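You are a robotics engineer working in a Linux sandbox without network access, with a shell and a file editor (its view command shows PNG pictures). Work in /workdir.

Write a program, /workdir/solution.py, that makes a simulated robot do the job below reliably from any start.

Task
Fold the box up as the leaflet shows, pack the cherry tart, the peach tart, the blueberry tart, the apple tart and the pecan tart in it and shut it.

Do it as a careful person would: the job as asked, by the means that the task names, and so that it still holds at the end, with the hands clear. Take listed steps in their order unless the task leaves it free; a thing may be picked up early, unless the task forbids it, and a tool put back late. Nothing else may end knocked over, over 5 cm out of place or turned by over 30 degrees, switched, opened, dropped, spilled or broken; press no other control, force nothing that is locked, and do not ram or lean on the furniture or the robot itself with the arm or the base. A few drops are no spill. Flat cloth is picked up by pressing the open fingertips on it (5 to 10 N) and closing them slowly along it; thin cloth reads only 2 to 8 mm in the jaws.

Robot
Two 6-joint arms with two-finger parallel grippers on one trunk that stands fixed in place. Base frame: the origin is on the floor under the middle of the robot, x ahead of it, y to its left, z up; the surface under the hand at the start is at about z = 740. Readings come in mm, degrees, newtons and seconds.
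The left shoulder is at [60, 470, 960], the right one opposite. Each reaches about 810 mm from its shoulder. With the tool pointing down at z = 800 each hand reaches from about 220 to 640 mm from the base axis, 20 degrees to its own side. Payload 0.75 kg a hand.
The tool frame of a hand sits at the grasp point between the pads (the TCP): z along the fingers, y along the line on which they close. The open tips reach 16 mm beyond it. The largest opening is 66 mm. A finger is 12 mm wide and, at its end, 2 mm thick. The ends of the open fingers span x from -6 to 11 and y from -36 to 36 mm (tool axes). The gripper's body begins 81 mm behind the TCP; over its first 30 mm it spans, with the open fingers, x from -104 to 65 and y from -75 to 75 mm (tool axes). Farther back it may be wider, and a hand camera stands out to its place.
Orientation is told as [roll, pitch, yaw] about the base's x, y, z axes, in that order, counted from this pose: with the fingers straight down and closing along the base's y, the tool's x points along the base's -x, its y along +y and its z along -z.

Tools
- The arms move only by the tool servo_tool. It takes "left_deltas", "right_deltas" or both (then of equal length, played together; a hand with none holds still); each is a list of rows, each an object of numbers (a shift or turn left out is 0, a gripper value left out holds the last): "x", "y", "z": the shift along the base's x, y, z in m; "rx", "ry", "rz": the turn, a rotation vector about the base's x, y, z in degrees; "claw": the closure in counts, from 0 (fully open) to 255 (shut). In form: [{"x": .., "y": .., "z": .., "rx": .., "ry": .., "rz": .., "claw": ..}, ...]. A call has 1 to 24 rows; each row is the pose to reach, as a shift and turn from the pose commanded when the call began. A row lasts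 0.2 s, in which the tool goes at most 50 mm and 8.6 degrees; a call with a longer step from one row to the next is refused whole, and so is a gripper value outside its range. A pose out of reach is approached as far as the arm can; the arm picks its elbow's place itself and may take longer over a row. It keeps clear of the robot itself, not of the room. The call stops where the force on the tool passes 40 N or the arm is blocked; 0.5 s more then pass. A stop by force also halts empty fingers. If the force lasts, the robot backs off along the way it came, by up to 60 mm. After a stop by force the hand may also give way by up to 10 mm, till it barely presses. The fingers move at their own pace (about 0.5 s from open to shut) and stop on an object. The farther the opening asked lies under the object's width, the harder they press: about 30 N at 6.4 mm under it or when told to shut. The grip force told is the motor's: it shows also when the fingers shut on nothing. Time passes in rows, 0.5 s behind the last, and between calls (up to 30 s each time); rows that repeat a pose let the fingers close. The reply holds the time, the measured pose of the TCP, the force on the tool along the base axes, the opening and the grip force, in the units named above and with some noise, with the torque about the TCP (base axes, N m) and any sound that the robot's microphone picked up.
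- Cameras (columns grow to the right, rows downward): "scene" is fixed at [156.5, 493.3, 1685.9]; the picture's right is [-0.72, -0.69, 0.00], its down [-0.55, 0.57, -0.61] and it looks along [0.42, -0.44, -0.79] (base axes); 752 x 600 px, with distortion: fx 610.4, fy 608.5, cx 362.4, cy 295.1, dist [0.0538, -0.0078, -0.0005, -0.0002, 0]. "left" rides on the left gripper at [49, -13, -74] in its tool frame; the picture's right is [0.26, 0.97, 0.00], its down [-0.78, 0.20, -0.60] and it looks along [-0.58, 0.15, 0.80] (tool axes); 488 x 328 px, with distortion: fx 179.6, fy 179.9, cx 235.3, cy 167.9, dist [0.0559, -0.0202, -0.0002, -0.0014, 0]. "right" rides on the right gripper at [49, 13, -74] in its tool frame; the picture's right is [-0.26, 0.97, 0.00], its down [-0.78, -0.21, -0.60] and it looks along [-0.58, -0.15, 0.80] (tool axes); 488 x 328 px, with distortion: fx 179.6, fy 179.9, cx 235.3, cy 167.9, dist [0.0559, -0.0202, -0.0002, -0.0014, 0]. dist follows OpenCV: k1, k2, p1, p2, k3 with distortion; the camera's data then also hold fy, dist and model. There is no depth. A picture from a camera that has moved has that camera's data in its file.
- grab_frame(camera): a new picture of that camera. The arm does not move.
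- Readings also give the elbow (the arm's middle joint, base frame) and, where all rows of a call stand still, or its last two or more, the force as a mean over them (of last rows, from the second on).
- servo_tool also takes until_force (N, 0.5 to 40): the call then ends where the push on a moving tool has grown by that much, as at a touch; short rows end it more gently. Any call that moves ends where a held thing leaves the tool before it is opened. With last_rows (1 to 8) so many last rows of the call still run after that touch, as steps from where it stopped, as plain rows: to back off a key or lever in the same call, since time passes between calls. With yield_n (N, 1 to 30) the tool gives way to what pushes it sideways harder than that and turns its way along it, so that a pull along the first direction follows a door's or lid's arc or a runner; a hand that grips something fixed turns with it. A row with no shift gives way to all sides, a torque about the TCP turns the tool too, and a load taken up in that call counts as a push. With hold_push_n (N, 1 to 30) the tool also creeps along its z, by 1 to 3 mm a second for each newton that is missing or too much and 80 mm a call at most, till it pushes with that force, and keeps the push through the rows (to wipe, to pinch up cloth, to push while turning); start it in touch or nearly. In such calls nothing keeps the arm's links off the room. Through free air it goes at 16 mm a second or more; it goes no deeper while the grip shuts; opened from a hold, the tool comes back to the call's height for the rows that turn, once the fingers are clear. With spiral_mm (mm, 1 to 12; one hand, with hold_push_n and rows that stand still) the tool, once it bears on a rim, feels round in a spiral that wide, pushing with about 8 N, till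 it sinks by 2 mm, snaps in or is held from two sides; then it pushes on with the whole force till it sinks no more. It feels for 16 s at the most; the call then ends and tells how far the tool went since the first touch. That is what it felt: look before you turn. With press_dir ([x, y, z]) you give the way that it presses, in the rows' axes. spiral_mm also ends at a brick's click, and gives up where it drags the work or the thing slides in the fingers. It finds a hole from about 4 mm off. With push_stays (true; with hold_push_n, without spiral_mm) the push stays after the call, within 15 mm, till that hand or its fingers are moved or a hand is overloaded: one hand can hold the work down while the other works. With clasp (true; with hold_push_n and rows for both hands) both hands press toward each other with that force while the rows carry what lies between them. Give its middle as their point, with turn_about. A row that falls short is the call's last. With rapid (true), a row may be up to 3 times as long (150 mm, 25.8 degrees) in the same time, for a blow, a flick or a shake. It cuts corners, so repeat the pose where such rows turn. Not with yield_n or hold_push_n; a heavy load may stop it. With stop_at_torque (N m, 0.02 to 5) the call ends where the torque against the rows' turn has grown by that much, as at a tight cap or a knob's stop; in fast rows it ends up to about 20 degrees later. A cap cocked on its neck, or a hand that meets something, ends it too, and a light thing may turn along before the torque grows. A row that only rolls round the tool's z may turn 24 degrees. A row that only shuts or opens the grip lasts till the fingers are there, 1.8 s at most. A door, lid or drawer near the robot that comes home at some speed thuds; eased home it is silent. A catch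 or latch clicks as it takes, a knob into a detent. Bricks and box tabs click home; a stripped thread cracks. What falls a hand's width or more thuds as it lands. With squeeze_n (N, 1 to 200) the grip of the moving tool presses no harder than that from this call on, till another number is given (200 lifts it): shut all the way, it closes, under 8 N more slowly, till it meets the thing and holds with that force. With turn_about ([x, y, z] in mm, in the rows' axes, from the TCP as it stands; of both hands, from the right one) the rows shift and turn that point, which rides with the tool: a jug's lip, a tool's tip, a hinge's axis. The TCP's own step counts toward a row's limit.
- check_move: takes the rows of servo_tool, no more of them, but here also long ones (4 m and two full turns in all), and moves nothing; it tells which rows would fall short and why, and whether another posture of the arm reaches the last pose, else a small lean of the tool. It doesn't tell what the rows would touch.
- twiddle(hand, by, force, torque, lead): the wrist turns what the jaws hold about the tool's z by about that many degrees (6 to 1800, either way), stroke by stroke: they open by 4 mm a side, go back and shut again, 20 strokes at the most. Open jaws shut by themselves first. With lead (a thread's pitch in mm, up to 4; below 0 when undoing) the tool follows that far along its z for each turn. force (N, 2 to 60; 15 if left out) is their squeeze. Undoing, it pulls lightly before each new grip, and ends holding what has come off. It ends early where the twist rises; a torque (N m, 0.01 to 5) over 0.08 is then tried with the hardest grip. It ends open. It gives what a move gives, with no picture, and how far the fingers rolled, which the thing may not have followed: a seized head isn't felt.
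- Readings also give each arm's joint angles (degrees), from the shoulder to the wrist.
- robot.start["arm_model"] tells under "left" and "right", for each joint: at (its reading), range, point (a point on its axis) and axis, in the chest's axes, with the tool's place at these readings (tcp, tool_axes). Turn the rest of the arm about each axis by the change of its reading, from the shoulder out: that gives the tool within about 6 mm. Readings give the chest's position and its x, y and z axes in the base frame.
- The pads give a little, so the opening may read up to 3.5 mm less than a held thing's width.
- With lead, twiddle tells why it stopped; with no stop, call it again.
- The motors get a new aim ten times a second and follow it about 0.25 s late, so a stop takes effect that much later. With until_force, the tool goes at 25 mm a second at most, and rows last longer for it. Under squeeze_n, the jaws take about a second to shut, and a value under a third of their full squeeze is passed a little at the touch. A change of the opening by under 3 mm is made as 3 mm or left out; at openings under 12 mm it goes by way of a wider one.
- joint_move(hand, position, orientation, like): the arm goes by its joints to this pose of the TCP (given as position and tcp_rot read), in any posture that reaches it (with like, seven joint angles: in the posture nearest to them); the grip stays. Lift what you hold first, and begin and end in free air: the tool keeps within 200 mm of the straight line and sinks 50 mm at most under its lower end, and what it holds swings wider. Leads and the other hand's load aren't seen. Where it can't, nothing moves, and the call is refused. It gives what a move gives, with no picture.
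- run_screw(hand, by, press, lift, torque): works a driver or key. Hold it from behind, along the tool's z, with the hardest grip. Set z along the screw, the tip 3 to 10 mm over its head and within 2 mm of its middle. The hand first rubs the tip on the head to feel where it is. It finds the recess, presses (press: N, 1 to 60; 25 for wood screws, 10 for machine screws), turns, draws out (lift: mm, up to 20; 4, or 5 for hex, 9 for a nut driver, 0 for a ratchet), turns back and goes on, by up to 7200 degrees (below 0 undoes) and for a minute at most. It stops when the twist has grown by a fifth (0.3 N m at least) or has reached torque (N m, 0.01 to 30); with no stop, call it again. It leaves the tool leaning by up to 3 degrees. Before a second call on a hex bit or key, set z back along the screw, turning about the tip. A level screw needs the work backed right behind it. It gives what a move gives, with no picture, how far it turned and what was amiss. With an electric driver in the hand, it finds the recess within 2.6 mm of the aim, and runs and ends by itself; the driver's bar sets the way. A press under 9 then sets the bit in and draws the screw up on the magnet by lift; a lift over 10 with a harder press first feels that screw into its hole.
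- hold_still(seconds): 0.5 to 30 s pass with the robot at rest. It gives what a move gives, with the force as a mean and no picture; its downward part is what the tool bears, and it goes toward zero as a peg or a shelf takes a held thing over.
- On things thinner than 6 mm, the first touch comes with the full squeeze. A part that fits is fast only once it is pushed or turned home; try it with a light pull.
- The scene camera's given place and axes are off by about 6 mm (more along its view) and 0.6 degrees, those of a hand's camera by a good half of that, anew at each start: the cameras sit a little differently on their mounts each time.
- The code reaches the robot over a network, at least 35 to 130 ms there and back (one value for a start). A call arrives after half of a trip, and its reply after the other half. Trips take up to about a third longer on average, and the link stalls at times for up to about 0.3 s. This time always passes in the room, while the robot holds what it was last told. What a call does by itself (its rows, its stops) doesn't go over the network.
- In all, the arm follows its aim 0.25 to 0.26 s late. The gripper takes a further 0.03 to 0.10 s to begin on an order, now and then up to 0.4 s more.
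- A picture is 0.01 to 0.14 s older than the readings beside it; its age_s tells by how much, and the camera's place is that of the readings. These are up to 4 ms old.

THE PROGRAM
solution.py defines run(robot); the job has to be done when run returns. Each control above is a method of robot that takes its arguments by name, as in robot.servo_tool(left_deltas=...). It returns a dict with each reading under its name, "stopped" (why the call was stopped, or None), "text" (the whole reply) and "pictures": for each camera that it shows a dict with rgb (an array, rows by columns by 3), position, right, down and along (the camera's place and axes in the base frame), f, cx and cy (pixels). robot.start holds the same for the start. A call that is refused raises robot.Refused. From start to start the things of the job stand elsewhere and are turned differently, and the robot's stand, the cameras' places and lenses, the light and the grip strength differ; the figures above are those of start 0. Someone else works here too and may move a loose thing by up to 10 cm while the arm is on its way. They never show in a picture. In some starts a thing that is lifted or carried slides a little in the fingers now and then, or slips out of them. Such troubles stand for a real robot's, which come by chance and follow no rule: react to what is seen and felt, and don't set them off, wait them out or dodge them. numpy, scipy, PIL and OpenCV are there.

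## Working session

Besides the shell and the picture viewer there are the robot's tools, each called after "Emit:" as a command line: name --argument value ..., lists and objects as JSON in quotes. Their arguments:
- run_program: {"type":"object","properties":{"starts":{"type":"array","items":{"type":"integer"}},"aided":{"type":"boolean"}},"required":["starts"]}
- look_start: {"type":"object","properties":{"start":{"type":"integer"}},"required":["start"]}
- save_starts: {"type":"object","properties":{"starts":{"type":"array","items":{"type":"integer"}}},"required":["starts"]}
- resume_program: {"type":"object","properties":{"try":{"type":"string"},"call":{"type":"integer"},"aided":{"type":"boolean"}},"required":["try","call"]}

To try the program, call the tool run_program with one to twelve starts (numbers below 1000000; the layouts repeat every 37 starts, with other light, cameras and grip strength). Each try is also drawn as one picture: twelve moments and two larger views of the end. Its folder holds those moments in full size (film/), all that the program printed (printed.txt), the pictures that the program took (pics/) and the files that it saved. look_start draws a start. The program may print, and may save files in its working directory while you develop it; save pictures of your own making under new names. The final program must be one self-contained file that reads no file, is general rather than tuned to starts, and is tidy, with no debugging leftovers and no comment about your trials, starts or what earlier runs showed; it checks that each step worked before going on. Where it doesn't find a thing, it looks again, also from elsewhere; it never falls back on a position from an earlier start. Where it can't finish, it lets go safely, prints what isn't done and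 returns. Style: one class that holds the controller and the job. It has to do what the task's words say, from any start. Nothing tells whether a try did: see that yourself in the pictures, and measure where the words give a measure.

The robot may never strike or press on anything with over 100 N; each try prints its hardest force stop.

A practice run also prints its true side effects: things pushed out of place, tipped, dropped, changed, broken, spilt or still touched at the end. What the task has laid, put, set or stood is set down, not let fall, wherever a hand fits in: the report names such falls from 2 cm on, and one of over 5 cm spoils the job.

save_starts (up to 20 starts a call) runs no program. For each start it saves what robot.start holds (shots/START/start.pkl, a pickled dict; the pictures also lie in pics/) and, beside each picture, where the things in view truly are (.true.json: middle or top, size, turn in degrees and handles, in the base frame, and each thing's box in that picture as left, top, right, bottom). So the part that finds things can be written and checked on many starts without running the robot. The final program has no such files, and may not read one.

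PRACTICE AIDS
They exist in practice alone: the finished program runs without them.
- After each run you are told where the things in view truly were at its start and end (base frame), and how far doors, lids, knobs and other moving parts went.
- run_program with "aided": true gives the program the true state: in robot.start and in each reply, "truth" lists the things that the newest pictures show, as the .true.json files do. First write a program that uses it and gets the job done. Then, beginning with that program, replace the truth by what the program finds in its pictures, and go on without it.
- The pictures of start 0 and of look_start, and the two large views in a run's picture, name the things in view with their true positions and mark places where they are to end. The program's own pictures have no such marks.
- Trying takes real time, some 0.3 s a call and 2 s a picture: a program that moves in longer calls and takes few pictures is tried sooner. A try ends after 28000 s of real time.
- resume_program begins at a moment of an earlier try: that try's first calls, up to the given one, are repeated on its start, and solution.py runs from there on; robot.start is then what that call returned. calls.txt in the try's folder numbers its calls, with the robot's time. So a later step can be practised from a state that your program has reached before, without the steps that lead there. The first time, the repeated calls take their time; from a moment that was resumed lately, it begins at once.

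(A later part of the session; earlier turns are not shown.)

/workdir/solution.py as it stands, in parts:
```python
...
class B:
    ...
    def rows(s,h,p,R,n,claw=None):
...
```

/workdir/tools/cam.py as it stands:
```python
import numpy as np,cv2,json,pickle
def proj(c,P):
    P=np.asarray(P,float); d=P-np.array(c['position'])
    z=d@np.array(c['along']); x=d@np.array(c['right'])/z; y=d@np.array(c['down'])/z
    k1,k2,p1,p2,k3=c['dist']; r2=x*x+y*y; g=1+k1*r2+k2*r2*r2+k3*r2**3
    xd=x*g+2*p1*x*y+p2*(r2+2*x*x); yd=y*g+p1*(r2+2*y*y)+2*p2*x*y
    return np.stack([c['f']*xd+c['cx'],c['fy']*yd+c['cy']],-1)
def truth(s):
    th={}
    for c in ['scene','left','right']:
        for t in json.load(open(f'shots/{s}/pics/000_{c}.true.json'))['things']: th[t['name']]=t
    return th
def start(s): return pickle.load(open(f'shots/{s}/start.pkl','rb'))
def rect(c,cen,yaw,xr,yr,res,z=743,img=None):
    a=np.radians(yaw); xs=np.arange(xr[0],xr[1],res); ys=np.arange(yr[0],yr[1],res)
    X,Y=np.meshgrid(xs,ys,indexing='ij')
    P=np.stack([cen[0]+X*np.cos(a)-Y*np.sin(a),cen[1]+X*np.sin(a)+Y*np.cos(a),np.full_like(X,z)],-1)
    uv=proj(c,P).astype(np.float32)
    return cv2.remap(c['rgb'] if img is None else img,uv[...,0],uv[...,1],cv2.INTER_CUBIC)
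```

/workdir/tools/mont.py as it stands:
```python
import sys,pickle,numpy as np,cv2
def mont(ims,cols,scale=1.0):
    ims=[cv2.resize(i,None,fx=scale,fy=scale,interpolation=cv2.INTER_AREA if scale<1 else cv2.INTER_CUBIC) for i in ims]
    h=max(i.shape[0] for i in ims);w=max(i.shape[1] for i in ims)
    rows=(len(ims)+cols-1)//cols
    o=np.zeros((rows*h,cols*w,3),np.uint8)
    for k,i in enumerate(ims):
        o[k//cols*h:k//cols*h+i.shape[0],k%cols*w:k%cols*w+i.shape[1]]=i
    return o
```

```bash
cd /workdir; cat > dev/kin.py <<'E'
import numpy as np, cv2, pickle, time
from scipy.spatial.transform import Rotation as Rot
np.set_printoptions(precision=1,suppress=True,linewidth=200)
R0=np.diag([-1.,1,-1])
HANDS=('left','right')
SG={'left':1.0,'right':-1.0}
LO=np.array([-175,-104,2,-175,-105,-175.]);HI=np.array([175,70,178,175,126,175.])
def V(*a): return np.array(a,float)
def unit(v): v=np.asarray(v,float); return v/np.linalg.norm(v)
def rx(a): a=np.radians(a);c,s=np.cos(a),np.sin(a); return np.array([[1,0,0],[0,c,-s],[0,s,c]])
def ry(a): a=np.radians(a);c,s=np.cos(a),np.sin(a); return np.array([[c,0,s],[0,1,0],[-s,0,c]])
def rz(a): a=np.radians(a);c,s=np.cos(a),np.sin(a); return np.array([[c,-s,0],[s,c,0],[0,0,1]])
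def rv(v): return Rot.from_rotvec(v,degrees=True).as_matrix()
def vr(R): return Rot.from_matrix(R).as_rotvec(degrees=True)
def rpy(r,p,y): return rz(y)@ry(p)@rx(r)@R0
def torpy(R): return Rot.from_matrix(R@R0).as_euler('xyz',degrees=True)
def shoulder(h): return V(60,470*SG[h],960)
def fk(h,q,full=False):
    S=shoulder(h);R1=rz(-SG[h]*q[0]);R2=R1@ry(q[1]);E=S+R2@V(59.55,0,300)
    R3=R2@ry(q[2]);W=E+R3@V(0,0,300);R4=R3@rz(-q[3]);R5=R4@ry(q[4]);R=R5@rz(-q[5]);p=W+199.75*R[:,2]
    if full: return p,R,[S,S,E,W,W,W],[V(0,0,-SG[h]),R1[:,1],R1[:,1],-R3[:,2],R4[:,1],-R[:,2]]
    return p,R
def jac(h,q):
    p,R,P,A=fk(h,q,True)
    return np.array([np.r_[np.cross(a,p-c)*np.pi/180,a] for c,a in zip(P,A)]).T
def ik(h,p,R,flip=False):
    w=p-199.75*R[:,2]-shoulder(h);az=np.degrees(np.arctan2(w[1],w[0]));r=np.hypot(w[0],w[1]);d=np.hypot(r,w[2])
    L1=np.hypot(59.55,300);o=np.degrees(np.arctan2(59.55,300))
    c=(d*d-L1*L1-9e4)/(600*L1)
    if c>1: return None
    e=np.arccos(c);q2=np.degrees(np.arctan2(r,w[2])-np.arctan2(300*np.sin(e),L1+300*c))-o;q4=np.degrees(e)+o
    M=(rz(az)@ry(q2+q4)).T@R;s=-1 if flip else 1
    return V(-SG[h]*az,q2,q4,-np.degrees(np.arctan2(s*M[1,2],s*M[0,2])),s*np.degrees(np.arccos(np.clip(M[2,2],-1,1))),-np.degrees(np.arctan2(s*M[2,1],-s*M[2,0])))
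def margin(h,p,R):
    q=ik(h,p,R)
    return -99 if q is None else min((q-LO).min(),(HI-q).min())
def aim(az,tilt,roll=0):
    "fingers point toward azimuth az, tilted from straight down; roll about the fingers"
    return rz(az)@ry(-tilt)@R0@rz(roll)
def joints(r,h): return np.array(r[h+'_joint angles'])[[0,1,3,4,5,6]]
E
cat > dev/lib0.py <<'E'
class B:
    def __init__(s,robot):
        s.r=robot; s.last=robot.start; s.log=[]
        s.cmd={h:s.pose(h) for h in HANDS}
    def pose(s,h): return np.array(s.last[h+'_position'],float), rpy(*s.last[h+'_tcp_rot'])
    def rec(s,kind,r):
        if 'time_s' in r: s.last=r
        s.log.append(dict(kind=kind,cmd=dict(s.cmd),r={k:v for k,v in s.last.items() if k not in('pictures','text')},pics=r.get('pictures',{}),truth=r.get('truth')))
        return r
    def save(s): pickle.dump(s.log,open('log.pkl','wb'))
    def sync(s,h,p,R):
        r=s.r.joint_move(hand=h,position=[float(x) for x in p],orientation=[float(x) for x in torpy(R)]); s.cmd[h]=(V(*p),R); s.rec('jm',r); s.show(h)
    def pic(s,c): return s.rec('pic',s.r.grab_frame(camera=c))
    def path(s,paths,claw={},quiet=False,**kw):
        "paths: hand -> list of (p,R) rows"
        n=max(len(v) for v in paths.values())
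        for a in range(0,n,24):
            args={};end={}
            for h,v in paths.items():
                p0,Rc=s.cmd[h];rows=[]
                for i in range(a,min(n,a+24)):
                    w=v[min(i,len(v)-1)];p,R=w[:2];d=(p-p0)/1000;r=vr(R@Rc.T)
                    if margin(h,p,R)<0: print('REACH',h,i,p,ik(h,p,R))
                    row=dict(x=d[0],y=d[1],z=d[2],rx=r[0],ry=r[1],rz=r[2])
                    if h in claw: row['claw']=claw[h]
                    if len(w)>2: row['claw']=w[2]
                    rows.append({k:float(x) for k,x in row.items()})
                args[h+'_deltas']=rows;end[h]=(p,R)
            r=s.r.servo_tool(**args,**kw);s.last=r
            for h in paths: s.cmd[h]=s.pose(h) if r['stopped'] else end[h]
            s.rec('move',r)
            if r['stopped']: break
        if not quiet:
            for h in paths: s.show(h)
        return r
    def line(s,a,b,step=40,astep=8):
        r=vr(b[1]@a[1].T);n=int(max(1,np.ceil(np.linalg.norm(b[0]-a[0])/step),np.ceil(np.linalg.norm(r)/astep)))
        return [(a[0]+(b[0]-a[0])*i/n,rv(r*i/n)@a[1]) for i in range(1,n+1)]
    def go(s,h,p,R=None,step=40,claw=None,quiet=False,**kw):
        R=s.cmd[h][1] if R is None else R
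        return s.path({h:s.line(s.cmd[h],(V(*p),R),step)},{} if claw is None else {h:claw},quiet,**kw)
    def show(s,h):
        L=s.last;p,R=s.cmd[h]
        print(f"#{len(s.log)} t={L['time_s']} {h} cmd",p,'err',V(*L[h+'_position'])-p,vr(s.pose(h)[1]@R.T),'F',L[h+'_force'],'op',L[h+'_opening'],L['stopped'] or '')
E
cat > dev/e1.py <<'E'
def run(robot):
    b=B(robot); rng=np.random.default_rng(0)
    for h in HANDS: b.sync(h,V(330,330*SG[h],1000),aim(-30*SG[h],10))
    b.pic('scene')
    for h in HANDS:
        k=0
        while k<14:
            p=V(rng.uniform(300,470),SG[h]*rng.uniform(0,220),rng.uniform(800,900))
            R=aim(-SG[h]*rng.uniform(30,110),rng.uniform(0,40),rng.uniform(-50,50))
            if margin(h,p,R)<3 or min(margin(h,*w) for w in b.line(b.cmd[h],(p,R)))<2: continue
            k+=1; b.go(h,p,R,claw=255 if k>7 else 0); b.pic(h)
        b.go(h,V(330,330*SG[h],1000),aim(-30*SG[h],10))
    b.save()
E
cat dev/kin.py dev/lib0.py dev/e1.py > solution.py
```

```text
(no output)
```

Emit:
run_program --starts '[16]'

```text
start 16: the program ran to its end; ended at 66 s after 61 calls; force stops 0; side effects: none; picture: runs/004_start16/film.png
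truly, at the start (base frame, mm): box middle [349.0, 18.0, 741.0], turned 176.0 degrees; cherry tart middle [596.0, -591.0, 760.0], turned 21.0 degrees; box inside top [349.0, 17.0, 743.0], turned 176.0 degrees; peach tart middle [568.0, -506.0, 760.0], turned 61.0 degrees; blueberry tart middle [531.0, -424.0, 760.0], turned 101.0 degrees; apple tart middle [508.0, 412.0, 760.0], turned 141.0 degrees; pecan tart middle [471.0, 499.0, 760.0], turned -179.0 degrees; box front wall middle [357.0, 139.0, 741.0], turned to -0.0 degrees (shut 90.0, open 0.0); box wall top middle [359.0, 166.0, 741.0], turned to -0.0 degrees (shut 90.0, open 0.0); box inner wall middle [361.0, 193.0, 741.0], turned to 0.0 degrees (shut 90.0, open 0.0); box right front ear middle [242.0, 149.0, 741.0], turned to -0.0 degrees (shut 90.0, open 0.0); box right side middle [233.0, 26.0, 741.0], turned to 0.0 degrees (shut 90.0, open 0.0); box left front ear middle [472.0, 133.0, 741.0], turned to -0.0 degrees (shut 90.0, open 0.0); box left side middle [464.0, 10.0, 741.0], turned to 0.0 degrees (shut 90.0, open 0.0); box back wall middle [340.0, -102.0, 741.0], turned to -0.0 degrees (shut 90.0, open 0.0); box lid flap middle [325.0, -328.0, 741.0], turned to 0.0 degrees (shut 90.0, open 0.0)
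truly, at the end (base frame, mm): box middle [349.0, 18.0, 741.0], turned 176.0 degrees; cherry tart middle [596.0, -591.0, 760.0], turned 21.0 degrees; box inside top [349.0, 17.0, 743.0], turned 176.0 degrees; peach tart middle [568.0, -506.0, 760.0], turned 61.0 degrees; blueberry tart middle [531.0, -424.0, 760.0], turned 101.0 degrees; apple tart middle [508.0, 412.0, 760.0], turned 141.0 degrees; pecan tart middle [471.0, 499.0, 760.0], turned -179.0 degrees; box lid flap middle [325.0, -328.0, 741.0], turned to 0.0 degrees (shut 90.0, open 0.0); box lid middle [332.0, -217.0, 741.0], turned to 0.0 degrees (shut 90.0, open 0.0); box inner wall middle [361.0, 193.0, 741.0], turned to 0.0 degrees (shut 90.0, open 0.0); box left lid wing middle [438.0, -228.0, 741.0], turned to 0.0 degrees (shut 90.0, open 0.0); box right lid wing middle [227.0, -213.0, 741.0], turned to 0.0 degrees (shut 90.0, open 0.0); box wall top middle [359.0, 166.0, 741.0], turned to -0.0 degrees (shut 90.0, open 0.0); box front wall middle [357.0, 139.0, 741.0], turned to -0.0 degrees (shut 90.0, open 0.0); cooling board middle [489.0, 455.0, 745.0], turned 21.0 degrees; box right front ear middle [242.0, 149.0, 741.0], turned to -0.0 degrees (shut 90.0, open 0.0)
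truly, parts that move: box front wall turns from 90 (shut) to 0 (open) degrees: -0 at the start, -0 to -0 on the way, -0 at the end; box wall top turns from 90 (shut) to 0 (open) degrees: -0 at the start, -0 to -0 on the way, -0 at the end; box inner wall turns from 90 (shut) to 0 (open) degrees: 0 at the start, 0 to 0 on the way, 0 at the end; box right front ear turns from 90 (shut) to 0 (open) degrees: -0 at the start, -0 to -0 on the way, -0 at the end; box right side turns from 90 (shut) to 0 (open) degrees: 0 at the start, 0 to 0 on the way, 0 at the end; box left front ear turns from 90 (shut) to 0 (open) degrees: -0 at the start, -0 to -0 on the way, -0 at the end; box left side turns from 90 (shut) to 0 (open) degrees: 0 at the start, 0 to 0 on the way, 0 at the end; box back wall turns from 90 (shut) to 0 (open) degrees: -0 at the start, -0 to -0 on the way, -0 at the end
3, -1.3] op 66.0 
#18 t=20.0 left cmd [401.   74.3 839.2] err [-2.6  5.  -6.8] [0.4 0.8 0.5] F [-5.0, 6.2, 0.8] op 0.0 
#20 t=23.5 left cmd [314.3 183.2 878.7] err [ -0.5   2.6 -11.8] [1.2 1.7 0. ] F [5.1, -2.7, -2.3] op 0.0 
#22 t=25.6 left cmd [357.1  33.1 845. ] err [-0.9  6.2 -6. ] [0.3 0.4 0.7] F [-5.5, 7.0, 1.1] op 0.0 
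#24 t=27.6 left cmd [368.8  43.7 809.1] err [-1.8 -0.2 -2. ] [0.3 0.4 0.1] F [0.0, -0.6, 2.1] op 0.0 
#26 t=29.3 left cmd [333.9 207.3 836.5] err [ -3.2   1.4 -13.4] [ 1.7  1.8 -0.2] F [4.2, -3.2, -3.2] op 0.0 
#28 t=30.8 left cmd [374.9 210.  850. ] err [-5.   1.8 -3.8] [0.4 0.3 0.1] F [-4.8, 2.9, 0.6] op 0.0 
#30 t=32.4 left cmd [461.3 101.2 875.8] err [-2.9  5.6 -7.5] [ 0.4  0.5 -0.1] F [-6.1, 5.1, -0.2] op 0.0 
#32 t=35.1 left cmd [ 330.  330. 1000.] err [ 2.1 -4.4 -9.5] [ 0.6  1.  -0.6] F [4.9, -2.1, 0.5] op 0.0 
#33 t=37.2 right cmd [ 370.5 -161.6  871.1] err [-0.7 -5.3 -5.3] [-0.7  0.4 -0.4] F [-3.7, -3.6, 0.4] op 66.0 
#35 t=39.1 right cmd [ 457.7 -212.9  801.5] err [-5.1 -3.2 -4.4] [-1.1  0.6  0.2] F [-5.8, -1.0, 1.2] op 66.0 
#37 t=41.9 right cmd [ 325.3 -214.   889. ] err [ -2.3  -2.6 -11. ] [-1.   1.9 -0.3] F [4.3, 3.9, -1.2] op 66.0 
#39 t=45.0 right cmd [ 436.3 -203.2  826.6] err [-6.  -2.3 -4.7] [-0.6  0.6  0.5] F [-5.4, -1.6, 1.4] op 66.0 
#41 t=47.5 right cmd [ 306.9 -161.   861.4] err [ -2.3  -4.7 -13.5] [-1.7  1.2 -0.3] F [3.1, 5.2, -2.7] op 66.0 
#43 t=49.0 right cmd [ 428.9 -112.8  892.9] err [-4.6 -4.2 -4.3] [-0.6  0.4  0.2] F [-3.5, -4.6, 0.2] op 66.0 
#45 t=50.8 right cmd [358.5 -94.7 896.6] err [ 0.9 -3.2 -5.8] [-0.5  0.3 -0.1] F [-3.8, -4.1, 0.0] op 66.0 
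#47 t=52.9 right cmd [451.  -49.7 812.5] err [-5.9 -4.2 -6.3] [-1.   1.1  0.6] F [-4.5, -4.6, 1.1] op 0.0 
#49 t=54.0 right cmd [ 437.7 -123.3  828.8] err [ -5.8  -1.2 -20.4] [-1.9  1.9  0.5] F [4.4, 2.8, -1.9] op 0.0 
#51 t=56.4 right cmd [463.  -81.3 855.3] err [-3.7 -2.2 -6.3] [-0.6  0.7 -0.5] F [-4.8, -3.0, 0.7] op 0.0 
#53 t=58.5 right cmd [ 369.1 -200.2  804.3] err [ -5.3  -1.3 -14.9] [-1.2  1.4  0.5] F [3.6, 4.1, -3.9] op 0.0 
#55 t=60.0 right cmd [301.7 -80.3 807.9] err [-2.4 -6.3 -4.7] [-0.6  0.4  0. ] F [-2.4, -4.7, 0.0] op 0.0 
#57 t=61.8 right cmd [460.4 -27.9 886.5] err [-5.  -1.7 -8.2] [-0.6  0.8  0.5] F [-5.9, -5.7, -0.8] op 0.0 
#59 t=63.8 right cmd [ 383.1 -214.8  877.6] err [ -4.5  -2.1 -14.6] [-1.4  1.9  0.2] F [4.4, 3.3, -2.1] op 0.0 
#61 t=65.5 right cmd [ 330. -330. 1000.] err [ 1.3  1.8 -7.8] [-0.2  1.2 -0. ] F [4.3, 2.5, 1.2] op 0.0
```

```bash
cd /workdir; ls runs/004_start16; python3 - <<'E'
exec(open('dev/kin.py').read())
import sys;sys.path.insert(0,'tools')
from mont import mont
np.set_printoptions(precision=2)
L=pickle.load(open('runs/004_start16/log.pkl','rb'))
for h in HANDS:
    prev=None
    for e in L:
        if e['kind']=='pic': continue
        qc=ik(h,*e['cmd'][h]);q=joints(e['r'],h)
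        if prev is not None and np.abs(qc-prev).max()>.01 and h=='left':
            print(h,'dq',np.round(qc-prev).astype(int),'err',q-qc,'fk',fk(h,q)[0]-e['r'][h+'_position'])
        prev=qc
ims=[e['pics'][h]['rgb'][:,:,::-1] for e in L for h in HANDS if h in e['pics']]
cv2.imwrite('v/a.png',mont(ims[1:28:3]+ims[26:29],4,0.9))
E
```

```text
calls.txt
film
film.png
log.pkl
pics
printed.txt
solution.py
left dq [ 27  49 -20 -37 -46  16] err [-0.03  0.04  0.77  0.77  0.81 -0.22] fk [0.12 0.15 0.23]
left dq [-25  -8   3  78  31 -65] err [ 0.31  2.48  0.95 -0.48 -0.92 -0.03] fk [ 0.37 -0.09  0.18]
left dq [ 23   9 -20 -50 -23  62] err [-0.39 -0.02  1.18  1.17  0.36 -1.03] fk [ 0.24 -0.01  0.3 ]
left dq [  4  -9  30 -14 -12  11] err [-0.2   2.6   0.02  0.14  0.16  0.09] fk [-0.26  0.52 -0.79]
left dq [ -17    3  -29   53   43 -119] err [ 0.2  -0.17  1.38 -0.   -0.79 -0.04] fk [-0.01 -0.35  0.49]
left dq [  3   6   6  -7 -18  56] err [-0.16  0.21  0.31  0.28  0.06 -0.41] fk [-0.24  0.27  0.23]
left dq [ -5 -27  28  -7  -8  27] err [ 0.2   2.42 -0.11  0.56  0.   -0.74] fk [0.15 0.08 0.02]
left dq [ 10  29 -39  -6  25 -56] err [-0.31  0.09  1.28  0.37 -0.48  0.01] fk [ 0.1   0.35 -0.26]
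left dq [  2 -37  59  -5 -52 110] err [-0.54  1.87 -0.3   3.79  0.46 -4.04] fk [ 0.21 -0.18  0.19]
left dq [  5  37 -59   3  51 -38] err [-0.34 -0.22  1.69  0.1  -0.89  0.23] fk [-0.12  0.28 -0.38]
left dq [ -1   1   7   0 -11 -47] err [ 0.16  0.29 -0.24 -0.04  0.49  0.3 ] fk [-0.02  0.08  0.25]
left dq [ -7 -30  49 -18 -33  20] err [ 0.15  2.31 -0.64  0.67  0.86 -0.83] fk [ 0.12  0.21 -0.01]
left dq [-12   3  -9  40  12 -78] err [ 0.32 -0.12  0.96 -0.42 -0.52  0.51] fk [0.12 0.34 0.12]
left dq [  5  20 -40 -14  22  36] err [-0.26 -0.13  1.59  0.27 -0.74 -0.76] fk [-0.27 -0.27  0.27]
left dq [-12 -47  36 -14  18  65] err [ 0.63  1.97 -0.13 -0.05 -0.55 -0.  ] fk [-0.26 -0.12  0.02]
```

View /workdir/v/a.png

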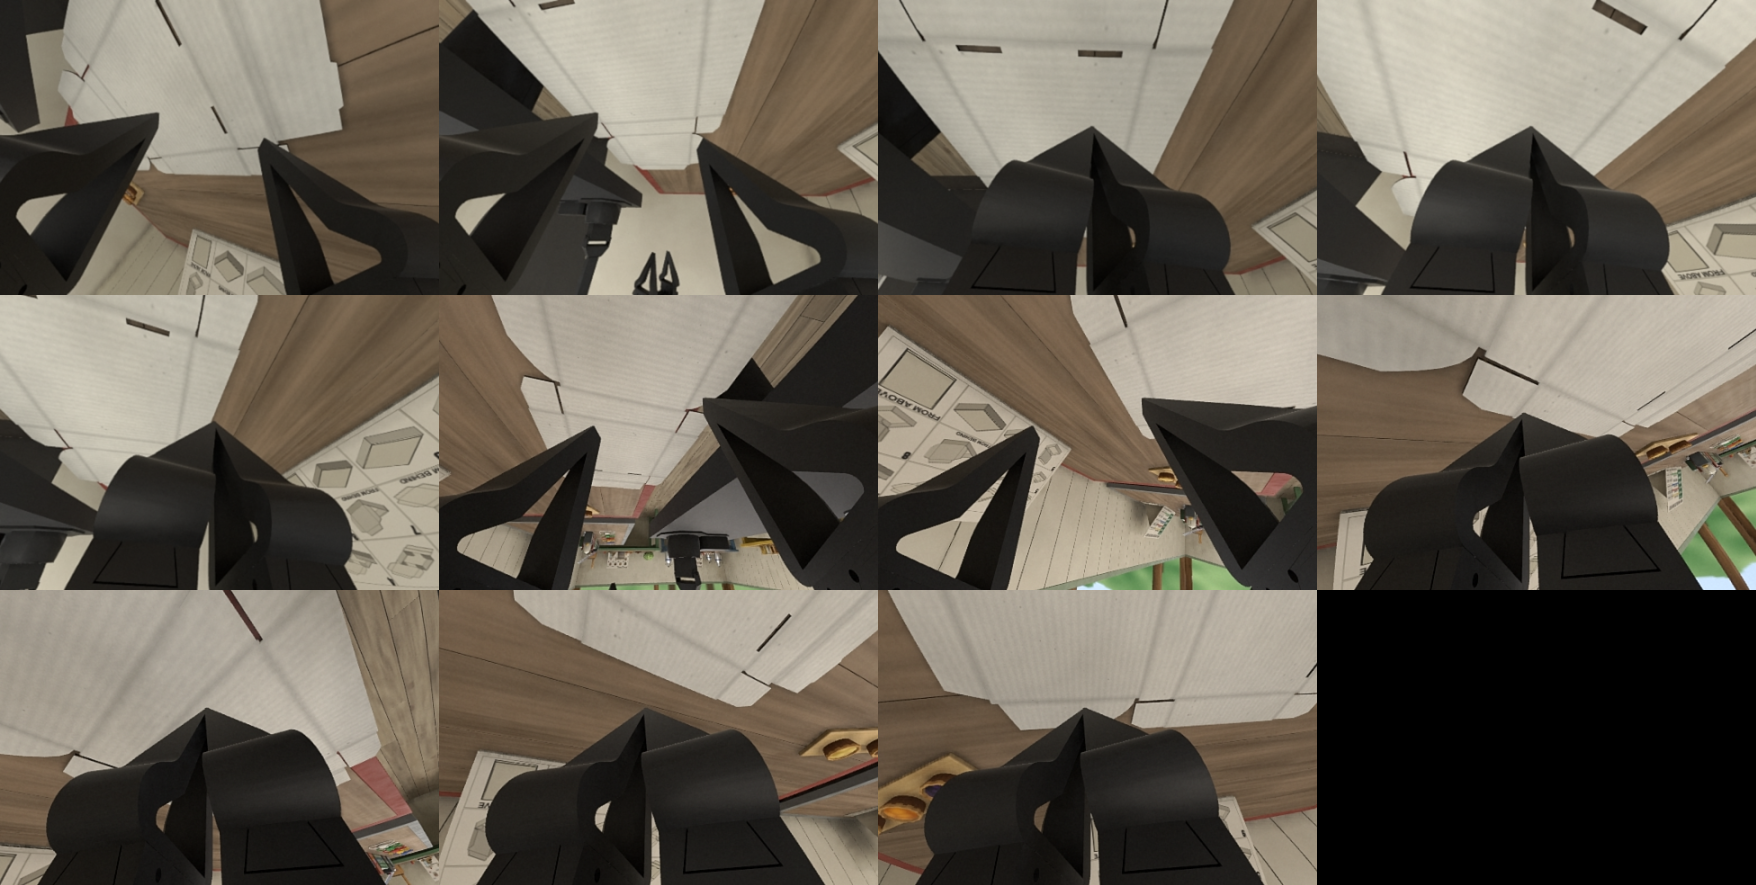

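```bash
cd /workdir; cat > dev/vis.py <<'E'
def mirror(p): return [(-x,y) for x,y in p[::-1]]
HALF=[(0,-196.8),(33.7,-196.8),(34.5,-199.8),(67,-199.8),(67.8,-196.8),(86,-196.8),(89.2,-151.5),(89.2,-145.5),(92.9,-145.5),(92.9,-96),(95.3,-94.2),(95.3,-152.2),(128.4,-152.2),(138,-133.2),(138,-94.2),(139.8,-94.2),(139.8,94.2),(138,94.2),(138,129.9),(128.2,149.6),(95,149.6),(95,94.2),(92,96),(92,146),(88,146),(88,152),(99,157.5),(110,168),(120,181),(127.5,196),(127.5,306.5),(88,320.7),(88,327.7),(82.6,327.7),(70.8,368.5),(0,368.5)]
OUTLINE=np.array(HALF[1:-1]+mirror(HALF[1:-1]))
SLOT=[(32,-91.2),(32,-86.9),(68.8,-86.9),(68.8,-91.2)]
def project(c,P,pose=None):
    pos,M=pose if pose is not None else campose(c)
    d=(P-pos)@M;z=np.maximum(d[...,2],1e-3);x=d[...,0]/z;y=d[...,1]/z
    k1,k2,p1,p2,k3=c['dist'];r2=np.minimum(x*x+y*y,3.2);g=1+k1*r2+k2*r2*r2+k3*r2**3
    return np.stack([c['f']*(x*g+2*p1*x*y+p2*(r2+2*x*x))+c['cx'],c['fy']*(y*g+p1*(r2+2*y*y)+2*p2*x*y)+c['cy']],-1)
def campose(c):
    M=np.array([c['right'],c['down'],c['along']],float).T;u,_,vt=np.linalg.svd(M)
    return np.array(c['position'],float),u@vt
def samples(polys,step,trim=1.0):
    P=[];N=[]
    for poly in polys:
        poly=np.array(poly,float)
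        for a,b in zip(poly,np.roll(poly,-1,0)):
            L=np.linalg.norm(b-a)
            if L<4: continue
            t=(b-a)/L;n=max(1,int((L-2*trim)/step))
            for s in trim+(np.arange(n)+.5)*(L-2*trim)/n: P.append(a+t*s);N.append((t[1],-t[0]))
    return np.array(P),np.array(N)
FP,FN=samples([OUTLINE,SLOT,mirror(SLOT)],4)
def bil(img,uv): 
    sh=uv.shape[:-1];uv=uv.reshape(sh[0],-1,2).astype(np.float32)
    return cv2.remap(img,uv[...,0],uv[...,1],cv2.INTER_LINEAR,borderMode=cv2.BORDER_REPLICATE).reshape(sh+img.shape[2:])
def fit_flat(c,cen,yaw,pose=None,ranges=(30,20,12,8,5,3,2,2),prior=(15,5)):
    "camera pose from the flat blank"
    rgb=c['rgb'].astype(np.float32);H,W=rgb.shape[:2]
    g=cv2.GaussianBlur(rgb[...,2],(0,0),0.7);hi=np.percentile(g,92)
    dark=cv2.morphologyEx((rgb.max(2)<hi*.33).astype(np.uint8),cv2.MORPH_OPEN,np.ones((7,7)));dark=cv2.dilate(dark,np.ones((5,5))).astype(np.float32)
    Rb=rz(yaw);P=np.c_[FP,np.zeros(len(FP))]@Rb.T+V(cen[0],cen[1],742.8);N=np.c_[FN,np.zeros(len(FP))]@Rb.T;T=np.cross([0,0,1],N)
    p0,M0=pose if pose is not None else campose(c);x=np.zeros(6);piv=p0+M0[:,2]*100
    def mk(x): R=rv(x[3:]);return piv+R@(p0-piv)+x[:3],R@M0
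    for rg in ranges:
        ps=mk(x);uv=project(c,P,ps);t=project(c,P+T,ps)-uv;t/=np.linalg.norm(t,axis=1)[:,None]+1e-9
        n=np.c_[t[:,1],-t[:,0]];n*=np.sign(np.sum(n*(project(c,P+N,ps)-uv),1))[:,None]
        ok=((P-ps[0])@ps[1][:,2]>20)&(uv[:,0]>3)&(uv[:,0]<W-4)&(uv[:,1]>3)&(uv[:,1]<H-4)
        s=np.arange(-rg-1,rg+1.01,.5);Q=uv[:,None]+n[:,None]*s[None,:,None];pr=bil(g,Q);dk=bil(dark,Q)
        d=(pr[:,:-4]-pr[:,4:])*(dk[:,2:-2]<.01)*(pr[:,:-4]>hi*.6);sc=d*np.exp(-.5*(s[2:-2]/(rg*1.2))**2)
        k=np.clip(sc.argmax(1),1,d.shape[1]-2);i=np.arange(len(k));a,b,e=d[i,k-1],d[i,k],d[i,k+1]
        off=s[2:-2][k]+.5*np.clip(.5*(a-e)/np.minimum(a-2*b+e,-1e-3),-1,1);ok&=b>hi*.13
        tg=uv+n*off[:,None];w0=ok*1.0
        for it in range(3):
            f=lambda x:np.sum((project(c,P,mk(x))-tg)*n,1)
            r=f(x);J=np.array([(f(x+np.eye(6)[j]*.01)-r)/.01 for j in range(6)]).T
            sg=max(.5,rg/4);w=w0/(1+(r/sg)**2)/sg**2/4;Pr=np.diag([1/prior[0]**2]*3+[1/prior[1]**2]*3)
            A=J.T@(J*w[:,None])+Pr;x=x-np.linalg.solve(A,J.T@(w*r)+Pr@x)
    r=f(x);return mk(x),dict(n=int((ok&(abs(r)<1)).sum()),rms=float(np.sqrt(np.mean(r[ok]**2))) if ok.any() else 9,sd=np.sqrt(np.diag(np.linalg.inv(A))),r=r,ok=ok,uv=project(c,P,mk(x)))
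E
cat > /tmp/a.py <<'E'
exec(open('dev/kin.py').read());exec(open('dev/vis.py').read())
import sys;sys.path.insert(0,'tools')
from mont import mont
L=pickle.load(open('runs/004_start16/log.pkl','rb'))
ims=[];out=[]
for e in L:
    for h in HANDS:
        if h not in e['pics']: continue
        c=e['pics'][h];p0,M0=campose(c)
        (p,M),info=fit_flat(c,(349,18),176.2)
        tp=V(*e['r'][h+'_position']);tR=rpy(*e['r'][h+'_tcp_rot']);dR=M@M0.T
        tt=p+dR@(tp-p0)
        print(h,joints(e['r'],h).round().astype(int),'dTCP',tt-tp,'rot',vr(dR),'tool',tR.T@vr(dR),info['n'],round(info['rms'],2),info['sd'][:3].max().round(1), tR.T@(p0-tp))
        im=c['rgb'][:,:,::-1].copy()
        for u,o in zip(info['uv'],info['ok']): cv2.circle(im,tuple(np.clip(u,-9,999).round().astype(int)),1,(0,255,0) if o else (0,0,255),-1)
        ims.append(im);out.append((h,joints(e['r'],h),tt,dR@tR,info))
cv2.imwrite('v/a.png',mont(ims,6,0.65));pickle.dump(out,open('/tmp/fit.pkl','wb'))
E
python3 /tmp/a.py
```

```text
left [ 54  34  99 -35  22  12] dTCP [-1.5  3.  -2.5] rot [-2.1  1.4  5.1] tool [-0.3  0.4 -5.6] 178 0.28 0.4 [ 47.7 -11.5 -72.7]
left [ 29  28 102  41  51 -52] dTCP [-5.9  0.8 -1.8] rot [1.  3.1 4.1] tool [ 0.4  0.5 -5.2] 299 0.31 0.4 [ 47.  -12.3 -75.1]
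left [51 35 82 -8 30  9] dTCP [-4.3  1.3 -4.7] rot [-1.9  2.5  4.8] tool [ 0.   0.5 -5.7] 163 0.29 2.3 [ 46.7 -11.8 -73. ]
left [ 55  29 111 -23  18  21] dTCP [-2.8  0.8 -3.4] rot [-1.3  1.5  5.3] tool [-0.3  0.5 -5.6] 163 0.37 0.4 [ 48.3 -11.8 -74. ]
left [ 39  30  84  30  60 -98] dTCP [-0.5  3.  -2.8] rot [0.9 2.8 4.6] tool [ 0.4 -0.2 -5.4] 232 0.43 0.8 [ 48.7 -10.9 -74.9]
left [ 41  36  88  22  43 -42] dTCP [-4.3  1.7 -2. ] rot [0.1 2.6 4.7] tool [ 0.6  0.4 -5.3] 233 0.35 0.3 [ 47.8 -11.6 -74.3]
left [ 37  11 116  15  35 -16] dTCP [-5.4  0.1 -2.9] rot [-0.6  2.3  4.8] tool [ 0.2  0.7 -5.3] 147 0.32 1.0 [ 47.7 -11.8 -74.8]
left [ 46  38  78   9  60 -71] dTCP [-0.7  3.6 -1.4] rot [0.5 1.3 5.4] tool [ 0.6  0.1 -5.5] 123 0.27 0.5 [ 49.1 -10.8 -74.7]
left [ 48   2 136   8   9  35] dTCP [-6.  -3.8 -3.1] rot [-1.6  3.   4.5] tool [-0.3  0.8 -5.6] 220 0.3 0.5 [ 47.  -12.6 -74.2]
left [53 37 78  7 58  2] dTCP [-5.5  1.9 -0.5] rot [0.4 1.3 5.3] tool [ 0.1  0.6 -5.5] 168 0.36 0.4 [ 46.7 -11.9 -74.5]
left [ 52  38  83   6  49 -45] dTCP [-2.1  3.2 -1.3] rot [0.  1.4 5.2] tool [ 0.4  0.2 -5.4] 124 0.3 0.4 [ 48.6 -11.  -74.4]
left [ 46  11 131 -11  16 -26] dTCP [-2.5  2.4 -2.8] rot [-1.3  1.6  5.1] tool [ 0.2  0.4 -5.5] 297 0.3 0.2 [ 49.3 -11.5 -74.2]
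left [  34   12  124   28   26 -103] dTCP [-1.3  2.  -2.7] rot [-1.   2.5  4.7] tool [ 0.5 -0.2 -5.3] 210 0.28 0.5 [ 49.3 -10.4 -74.3]
left [ 38  32  84  15  48 -68] dTCP [-1.5  3.4 -2.5] rot [-0.3  2.2  4.9] tool [ 0.5  0.2 -5.4] 119 0.36 0.8 [ 48.  -11.1 -74.3]
right [ 43  22  98   4  59 -41] dTCP [-0.2  2.2 -1.1] rot [-0.4  0.3 -6.7] tool [0.2 0.2 6.8] 265 0.38 0.6 [ 47.8  12.7 -73.7]
right [ 18  36  99  51  52 -71] dTCP [-0.4  1.8 -1.4] rot [-1.   4.  -4.6] tool [-0.1  0.5  6.2] 206 0.42 0.8 [ 48.1  12.6 -73.2]
right [  35    7  120   23   47 -102] dTCP [ 0.2  1.1 -0.1] rot [-0.8  2.2 -6.1] tool [-0.4  0.3  6.5] 296 0.4 0.7 [ 48.4  12.9 -73.5]
right [ 30  25 105  19  39 -14] dTCP [ 1.5  2.8 -1.8] rot [ 0.8  1.1 -6.1] tool [ 0.  -0.7  6.2] 121 0.47 0.9 [ 48.4  12.9 -73.3]
right [ 57   9 129 -34  22   6] dTCP [-0.4  4.5  0.1] rot [ 2.9  1.5 -5.7] tool [-0.1 -0.4  6.5] 268 0.41 0.4 [ 48.1  12.8 -73.5]
right [ 46  19 106 -15  24 -20] dTCP [4.7 3.4 4.5] rot [ 2.8  4.5 -5.4] tool [-2.3  0.7  7.2] 86 0.12 2.2 [ 47.8  12.7 -72.9]
right [ 49  23  91   5  57 -54] dTCP [-0.9  2.5 -0.6] rot [ 0.1  0.8 -6.5] tool [0.3 0.2 6.6] 285 0.4 0.7 [ 47.8  12.9 -73.6]
right [46 40 82  5 36 -6] dTCP [-0.   3.1 -0.8] rot [ 1.7  1.9 -5.9] tool [-0.2 -0.3  6.4] 135 0.21 0.4 [ 48.1  13.5 -72.9]
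right [ 38  30 104  36  23 -44] dTCP [ 1.3  4.4 -0.4] rot [ 1.3  3.  -5.1] tool [-0.3  0.2  6.1] 171 0.49 0.6 [ 50.1  13.4 -74.1]
right [  37   34   89   37   37 -101] dTCP [-1.6  4.1 -1.1] rot [ 0.5  3.6 -5.2] tool [-0.3  0.1  6.3] 101 0.34 2.2 [ 48.1  12.6 -73.5]
right [ 34  25 113  24  38 -47] dTCP [ 0.9  3.2 -1.1] rot [-0.4  1.6 -6.1] tool [ 0.1 -0.   6.3] 179 0.35 0.6 [ 49.   13.5 -73.4]
right [ 56  28 103   8  40 -12] dTCP [-0.6  3.4 -1. ] rot [ 0.4  1.  -6.4] tool [ 0.  -0.3  6.5] 151 0.39 0.3 [ 48.2  13.4 -72.9]
right [49 44 58 -4 64  8] dTCP [-0.5  1.9 -0.9] rot [ 1.7  0.6 -6.5] tool [-0.  -0.5  6.7] 152 0.13 1.0 [ 47.5  12.9 -73.2]
right [ 37  15 110   5  47  15] dTCP [ 2.7  2.8 -0.7] rot [ 0.6  0.5 -6.5] tool [-0.  -0.4  6.6] 178 0.36 0.9 [ 48.7  13.  -73.8]
```

View /workdir/v/a.png

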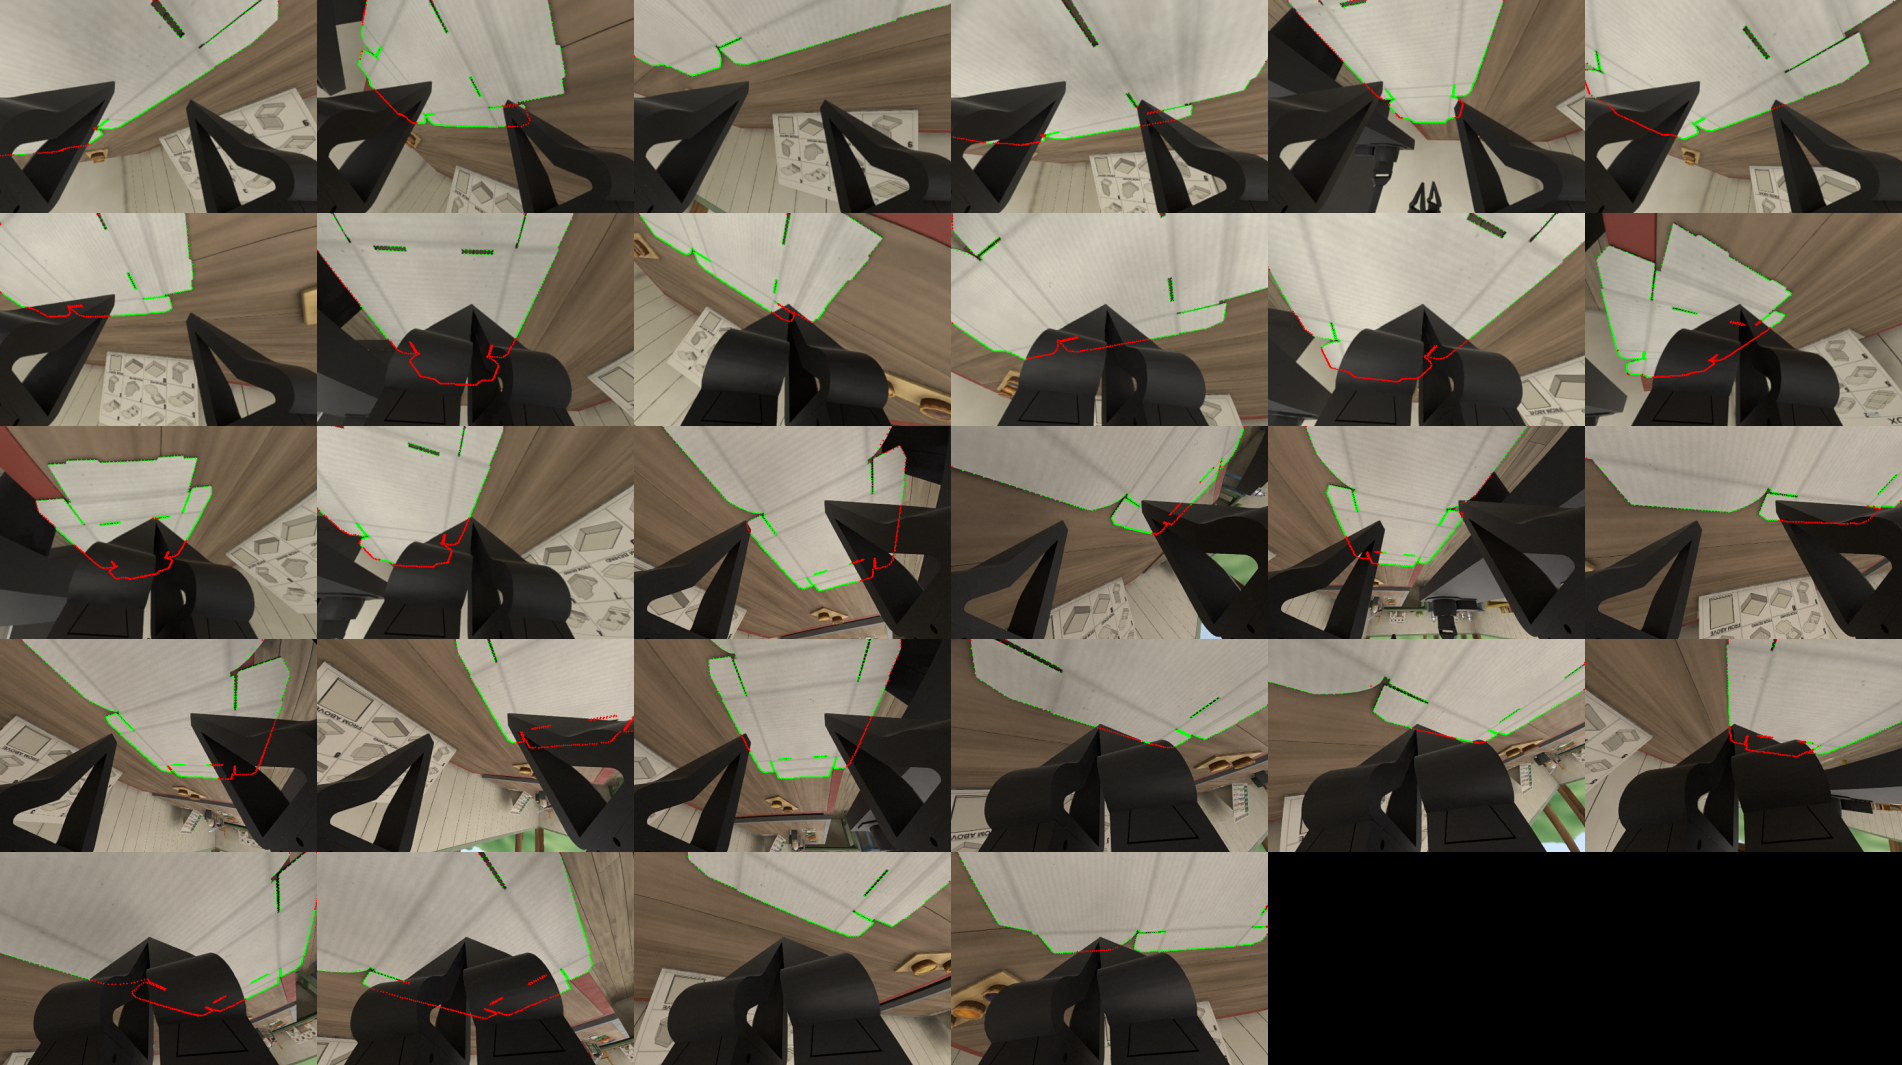

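```bash
cd /workdir
cat > /tmp/b.py <<'E'
exec(open('dev/kin.py').read());exec(open('dev/vis.py').read())
import sys;sys.path.insert(0,'tools')
from cam import start
from scipy.optimize import least_squares
np.set_printoptions(precision=2)
MT={}
for h in HANDS:
    o=[]
    for s in range(37):
        d=start(s);m=d['arm_model'][h];R=np.array(m['tool_axes']).T;p=np.array(m['tcp'])+[0,0,960];cp,M=campose(d['pictures'][h])
        o.append(np.r_[R.T@(cp-p),vr(R.T@M)])
    o=np.array(o);print(h,o.mean(0),o.std(0),o[16]);MT[h]=(o[16,:3],rv(o[16,3:]))
L=pickle.load(open('runs/004_start16/log.pkl','rb'))
D={h:[] for h in HANDS}
for e in L:
    for h in HANDS:
        if h not in e['pics']: continue
        c=e['pics'][h];p0,M0=campose(c);(p,M),info=fit_flat(c,(349,18),176.2)
        R=M0@MT[h][1].T;q=ik(h,p0-R@MT[h][0],R)
        if info['sd'][:3].max()<1.1: D[h].append((q,p,M,c['age_s']))
for h in HANDS:
  for mode in (0,1):
    def res(x,pr=1):
        r=[]
        for q,p,M,_ in D[h]:
            qq=q+x[:6]
            if mode:
                _,_,P,A=fk(h,q,True);tp=fk(h,q)[0]
                qq[1]+=x[12]*np.hypot(*(P[3]-P[0])[:2])/500; qq[2]+=x[13]*np.hypot(*(P[3]-P[2])[:2])/300
            tp,R=fk(h,qq);cp=tp+R@(MT[h][0]+x[6:9]);CM=R@rv(x[9:12])@MT[h][1]
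            r+=list(cp+CM[:,2]*100-p-M[:,2]*100+np.r_[x[14:16],0])+list(vr(CM@M.T)*3)
        return np.r_[r,x/np.array([1,1,1,1,1,6,3,3,3,.5,.5,.5,1,1,.7,.7])*.5]
    s=least_squares(res,np.zeros(16));r=res(s.x)[:-16].reshape(-1,6)
    print(h,mode,s.x,'\n   rms',r.std(0)/[1,1,1,3,3,3],'max',abs(r[:,:3]).max(0))
E
python3 /tmp/b.py
```

```text
left [ 48.54 -12.93 -74.43 -31.16 -23.97  72.46] [1.03 0.96 0.33 0.05 0.04 0.04] [ 46.84 -12.84 -74.56 -31.2  -23.97  72.44]
right [ 48.62  12.76 -73.55 -25.69 -33.36 100.82] [0.24 0.26 0.14 0.05 0.05 0.05] [ 48.63  13.13 -73.42 -25.73 -33.37 100.81]
left 0 [ 0.05  0.07 -0.29 -0.05  0.7   5.51  4.93 -0.95  1.28  0.05  0.03 -0.05  0.    0.   -0.49 -1.19] 
   rms [0.45 0.47 0.43 0.1  0.12 0.11] max [1.01 0.98 0.85]
left 1 [ 0.05  0.58 -0.65 -0.05  0.69  5.5   4.89 -0.93  0.75  0.05  0.02 -0.05 -0.44  0.31 -0.77 -1.03] 
   rms [0.49 0.37 0.33 0.09 0.12 0.11] max [1.08 0.74 0.77]
right 0 [ 0.25  0.41 -0.74  0.65  0.05 -7.14 -0.59  0.81  1.12 -0.35 -0.03  0.03  0.    0.   -1.14 -1.16] 
   rms [0.44 0.42 0.33 0.12 0.18 0.12] max [1.03 0.91 0.85]
right 1 [ 0.27  0.38 -0.92  0.67  0.   -7.17 -0.57  0.73  1.06 -0.36 -0.03  0.03 -0.01  0.32 -0.99 -0.98] 
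   rms [0.42 0.4  0.36 0.11 0.17 0.12] max [0.95 0.77 0.9 ]
```

```bash
cd /workdir; cat > /tmp/c.py <<'E'
exec(open('dev/kin.py').read());exec(open('dev/vis.py').read())
import sys;sys.path.insert(0,'tools')
from cam import start
from mont import mont
np.set_printoptions(precision=2)
L=pickle.load(open('runs/004_start16/log.pkl','rb'))
for h in HANDS:
    A=[];y=[];rr=[]
    for e in L:
        if h not in e['pics']: continue
        p0,M0=campose(e['pics'][h]);tp=V(*e['r'][h+'_position']);tR=rpy(*e['r'][h+'_tcp_rot'])
        A.append(np.c_[tR,np.eye(3)]);y.append(p0-tp);rr.append(vr(tR.T@M0))
    A=np.vstack(A);y=np.concatenate(y);x=np.linalg.lstsq(A,y,rcond=None)[0];print(h,x,(A@x-y).std(),np.mean(rr,0),np.std(rr,0))
for s in range(0,37,4):
    d=start(s);o=[]
    for h in HANDS:
        p0,M0=campose(d['pictures'][h]);tp=V(*d[h+'_position']);tR=rpy(*d[h+'_tcp_rot']);o+=list(tR.T@(p0-tp))
    print(s,np.array(o))
ims=[]
for h in HANDS:
    P=[e['pics'][h]['rgb'] for e in L if h in e['pics']]
    for a in (P[:7],P[7:]):
        m=np.mean(a,0);ims.append(np.clip((m/255)**.5*300,0,255).astype(np.uint8)[:,:,::-1])
cv2.imwrite('v/a.png',mont(ims,2,1.6))
E
python3 /tmp/c.py
```

```text
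left [ 48.86 -12.8  -74.07   1.72  -0.39   0.58] 0.42415201587454754 [-31.17 -23.98  72.52] [0.1  0.07 0.16]
right [ 48.49  12.67 -73.85  -0.19   0.47  -0.36] 0.4334491475473613 [-25.75 -33.42 100.8 ] [0.09 0.1  0.13]
0 [ 47.43 -12.4  -74.42  48.29  13.01 -73.68]
4 [ 47.58 -11.99 -74.4   48.84  12.83 -73.31]
8 [ 47.3  -12.83 -74.29  48.66  13.11 -73.69]
12 [ 48.88 -12.42 -72.59  48.35  12.4  -73.56]
16 [ 46.67 -13.   -74.8   48.62  13.13 -73.42]
20 [ 49.73 -12.11 -74.6   48.7   12.68 -73.65]
24 [ 47.37 -13.1  -74.69  48.12  13.27 -73.58]
28 [ 47.23 -13.37 -74.76  48.52  13.17 -73.67]
32 [ 48.12 -13.93 -74.41  48.39  12.9  -73.81]
36 [ 49.49 -13.41 -74.3   48.42  12.56 -73.78]
```

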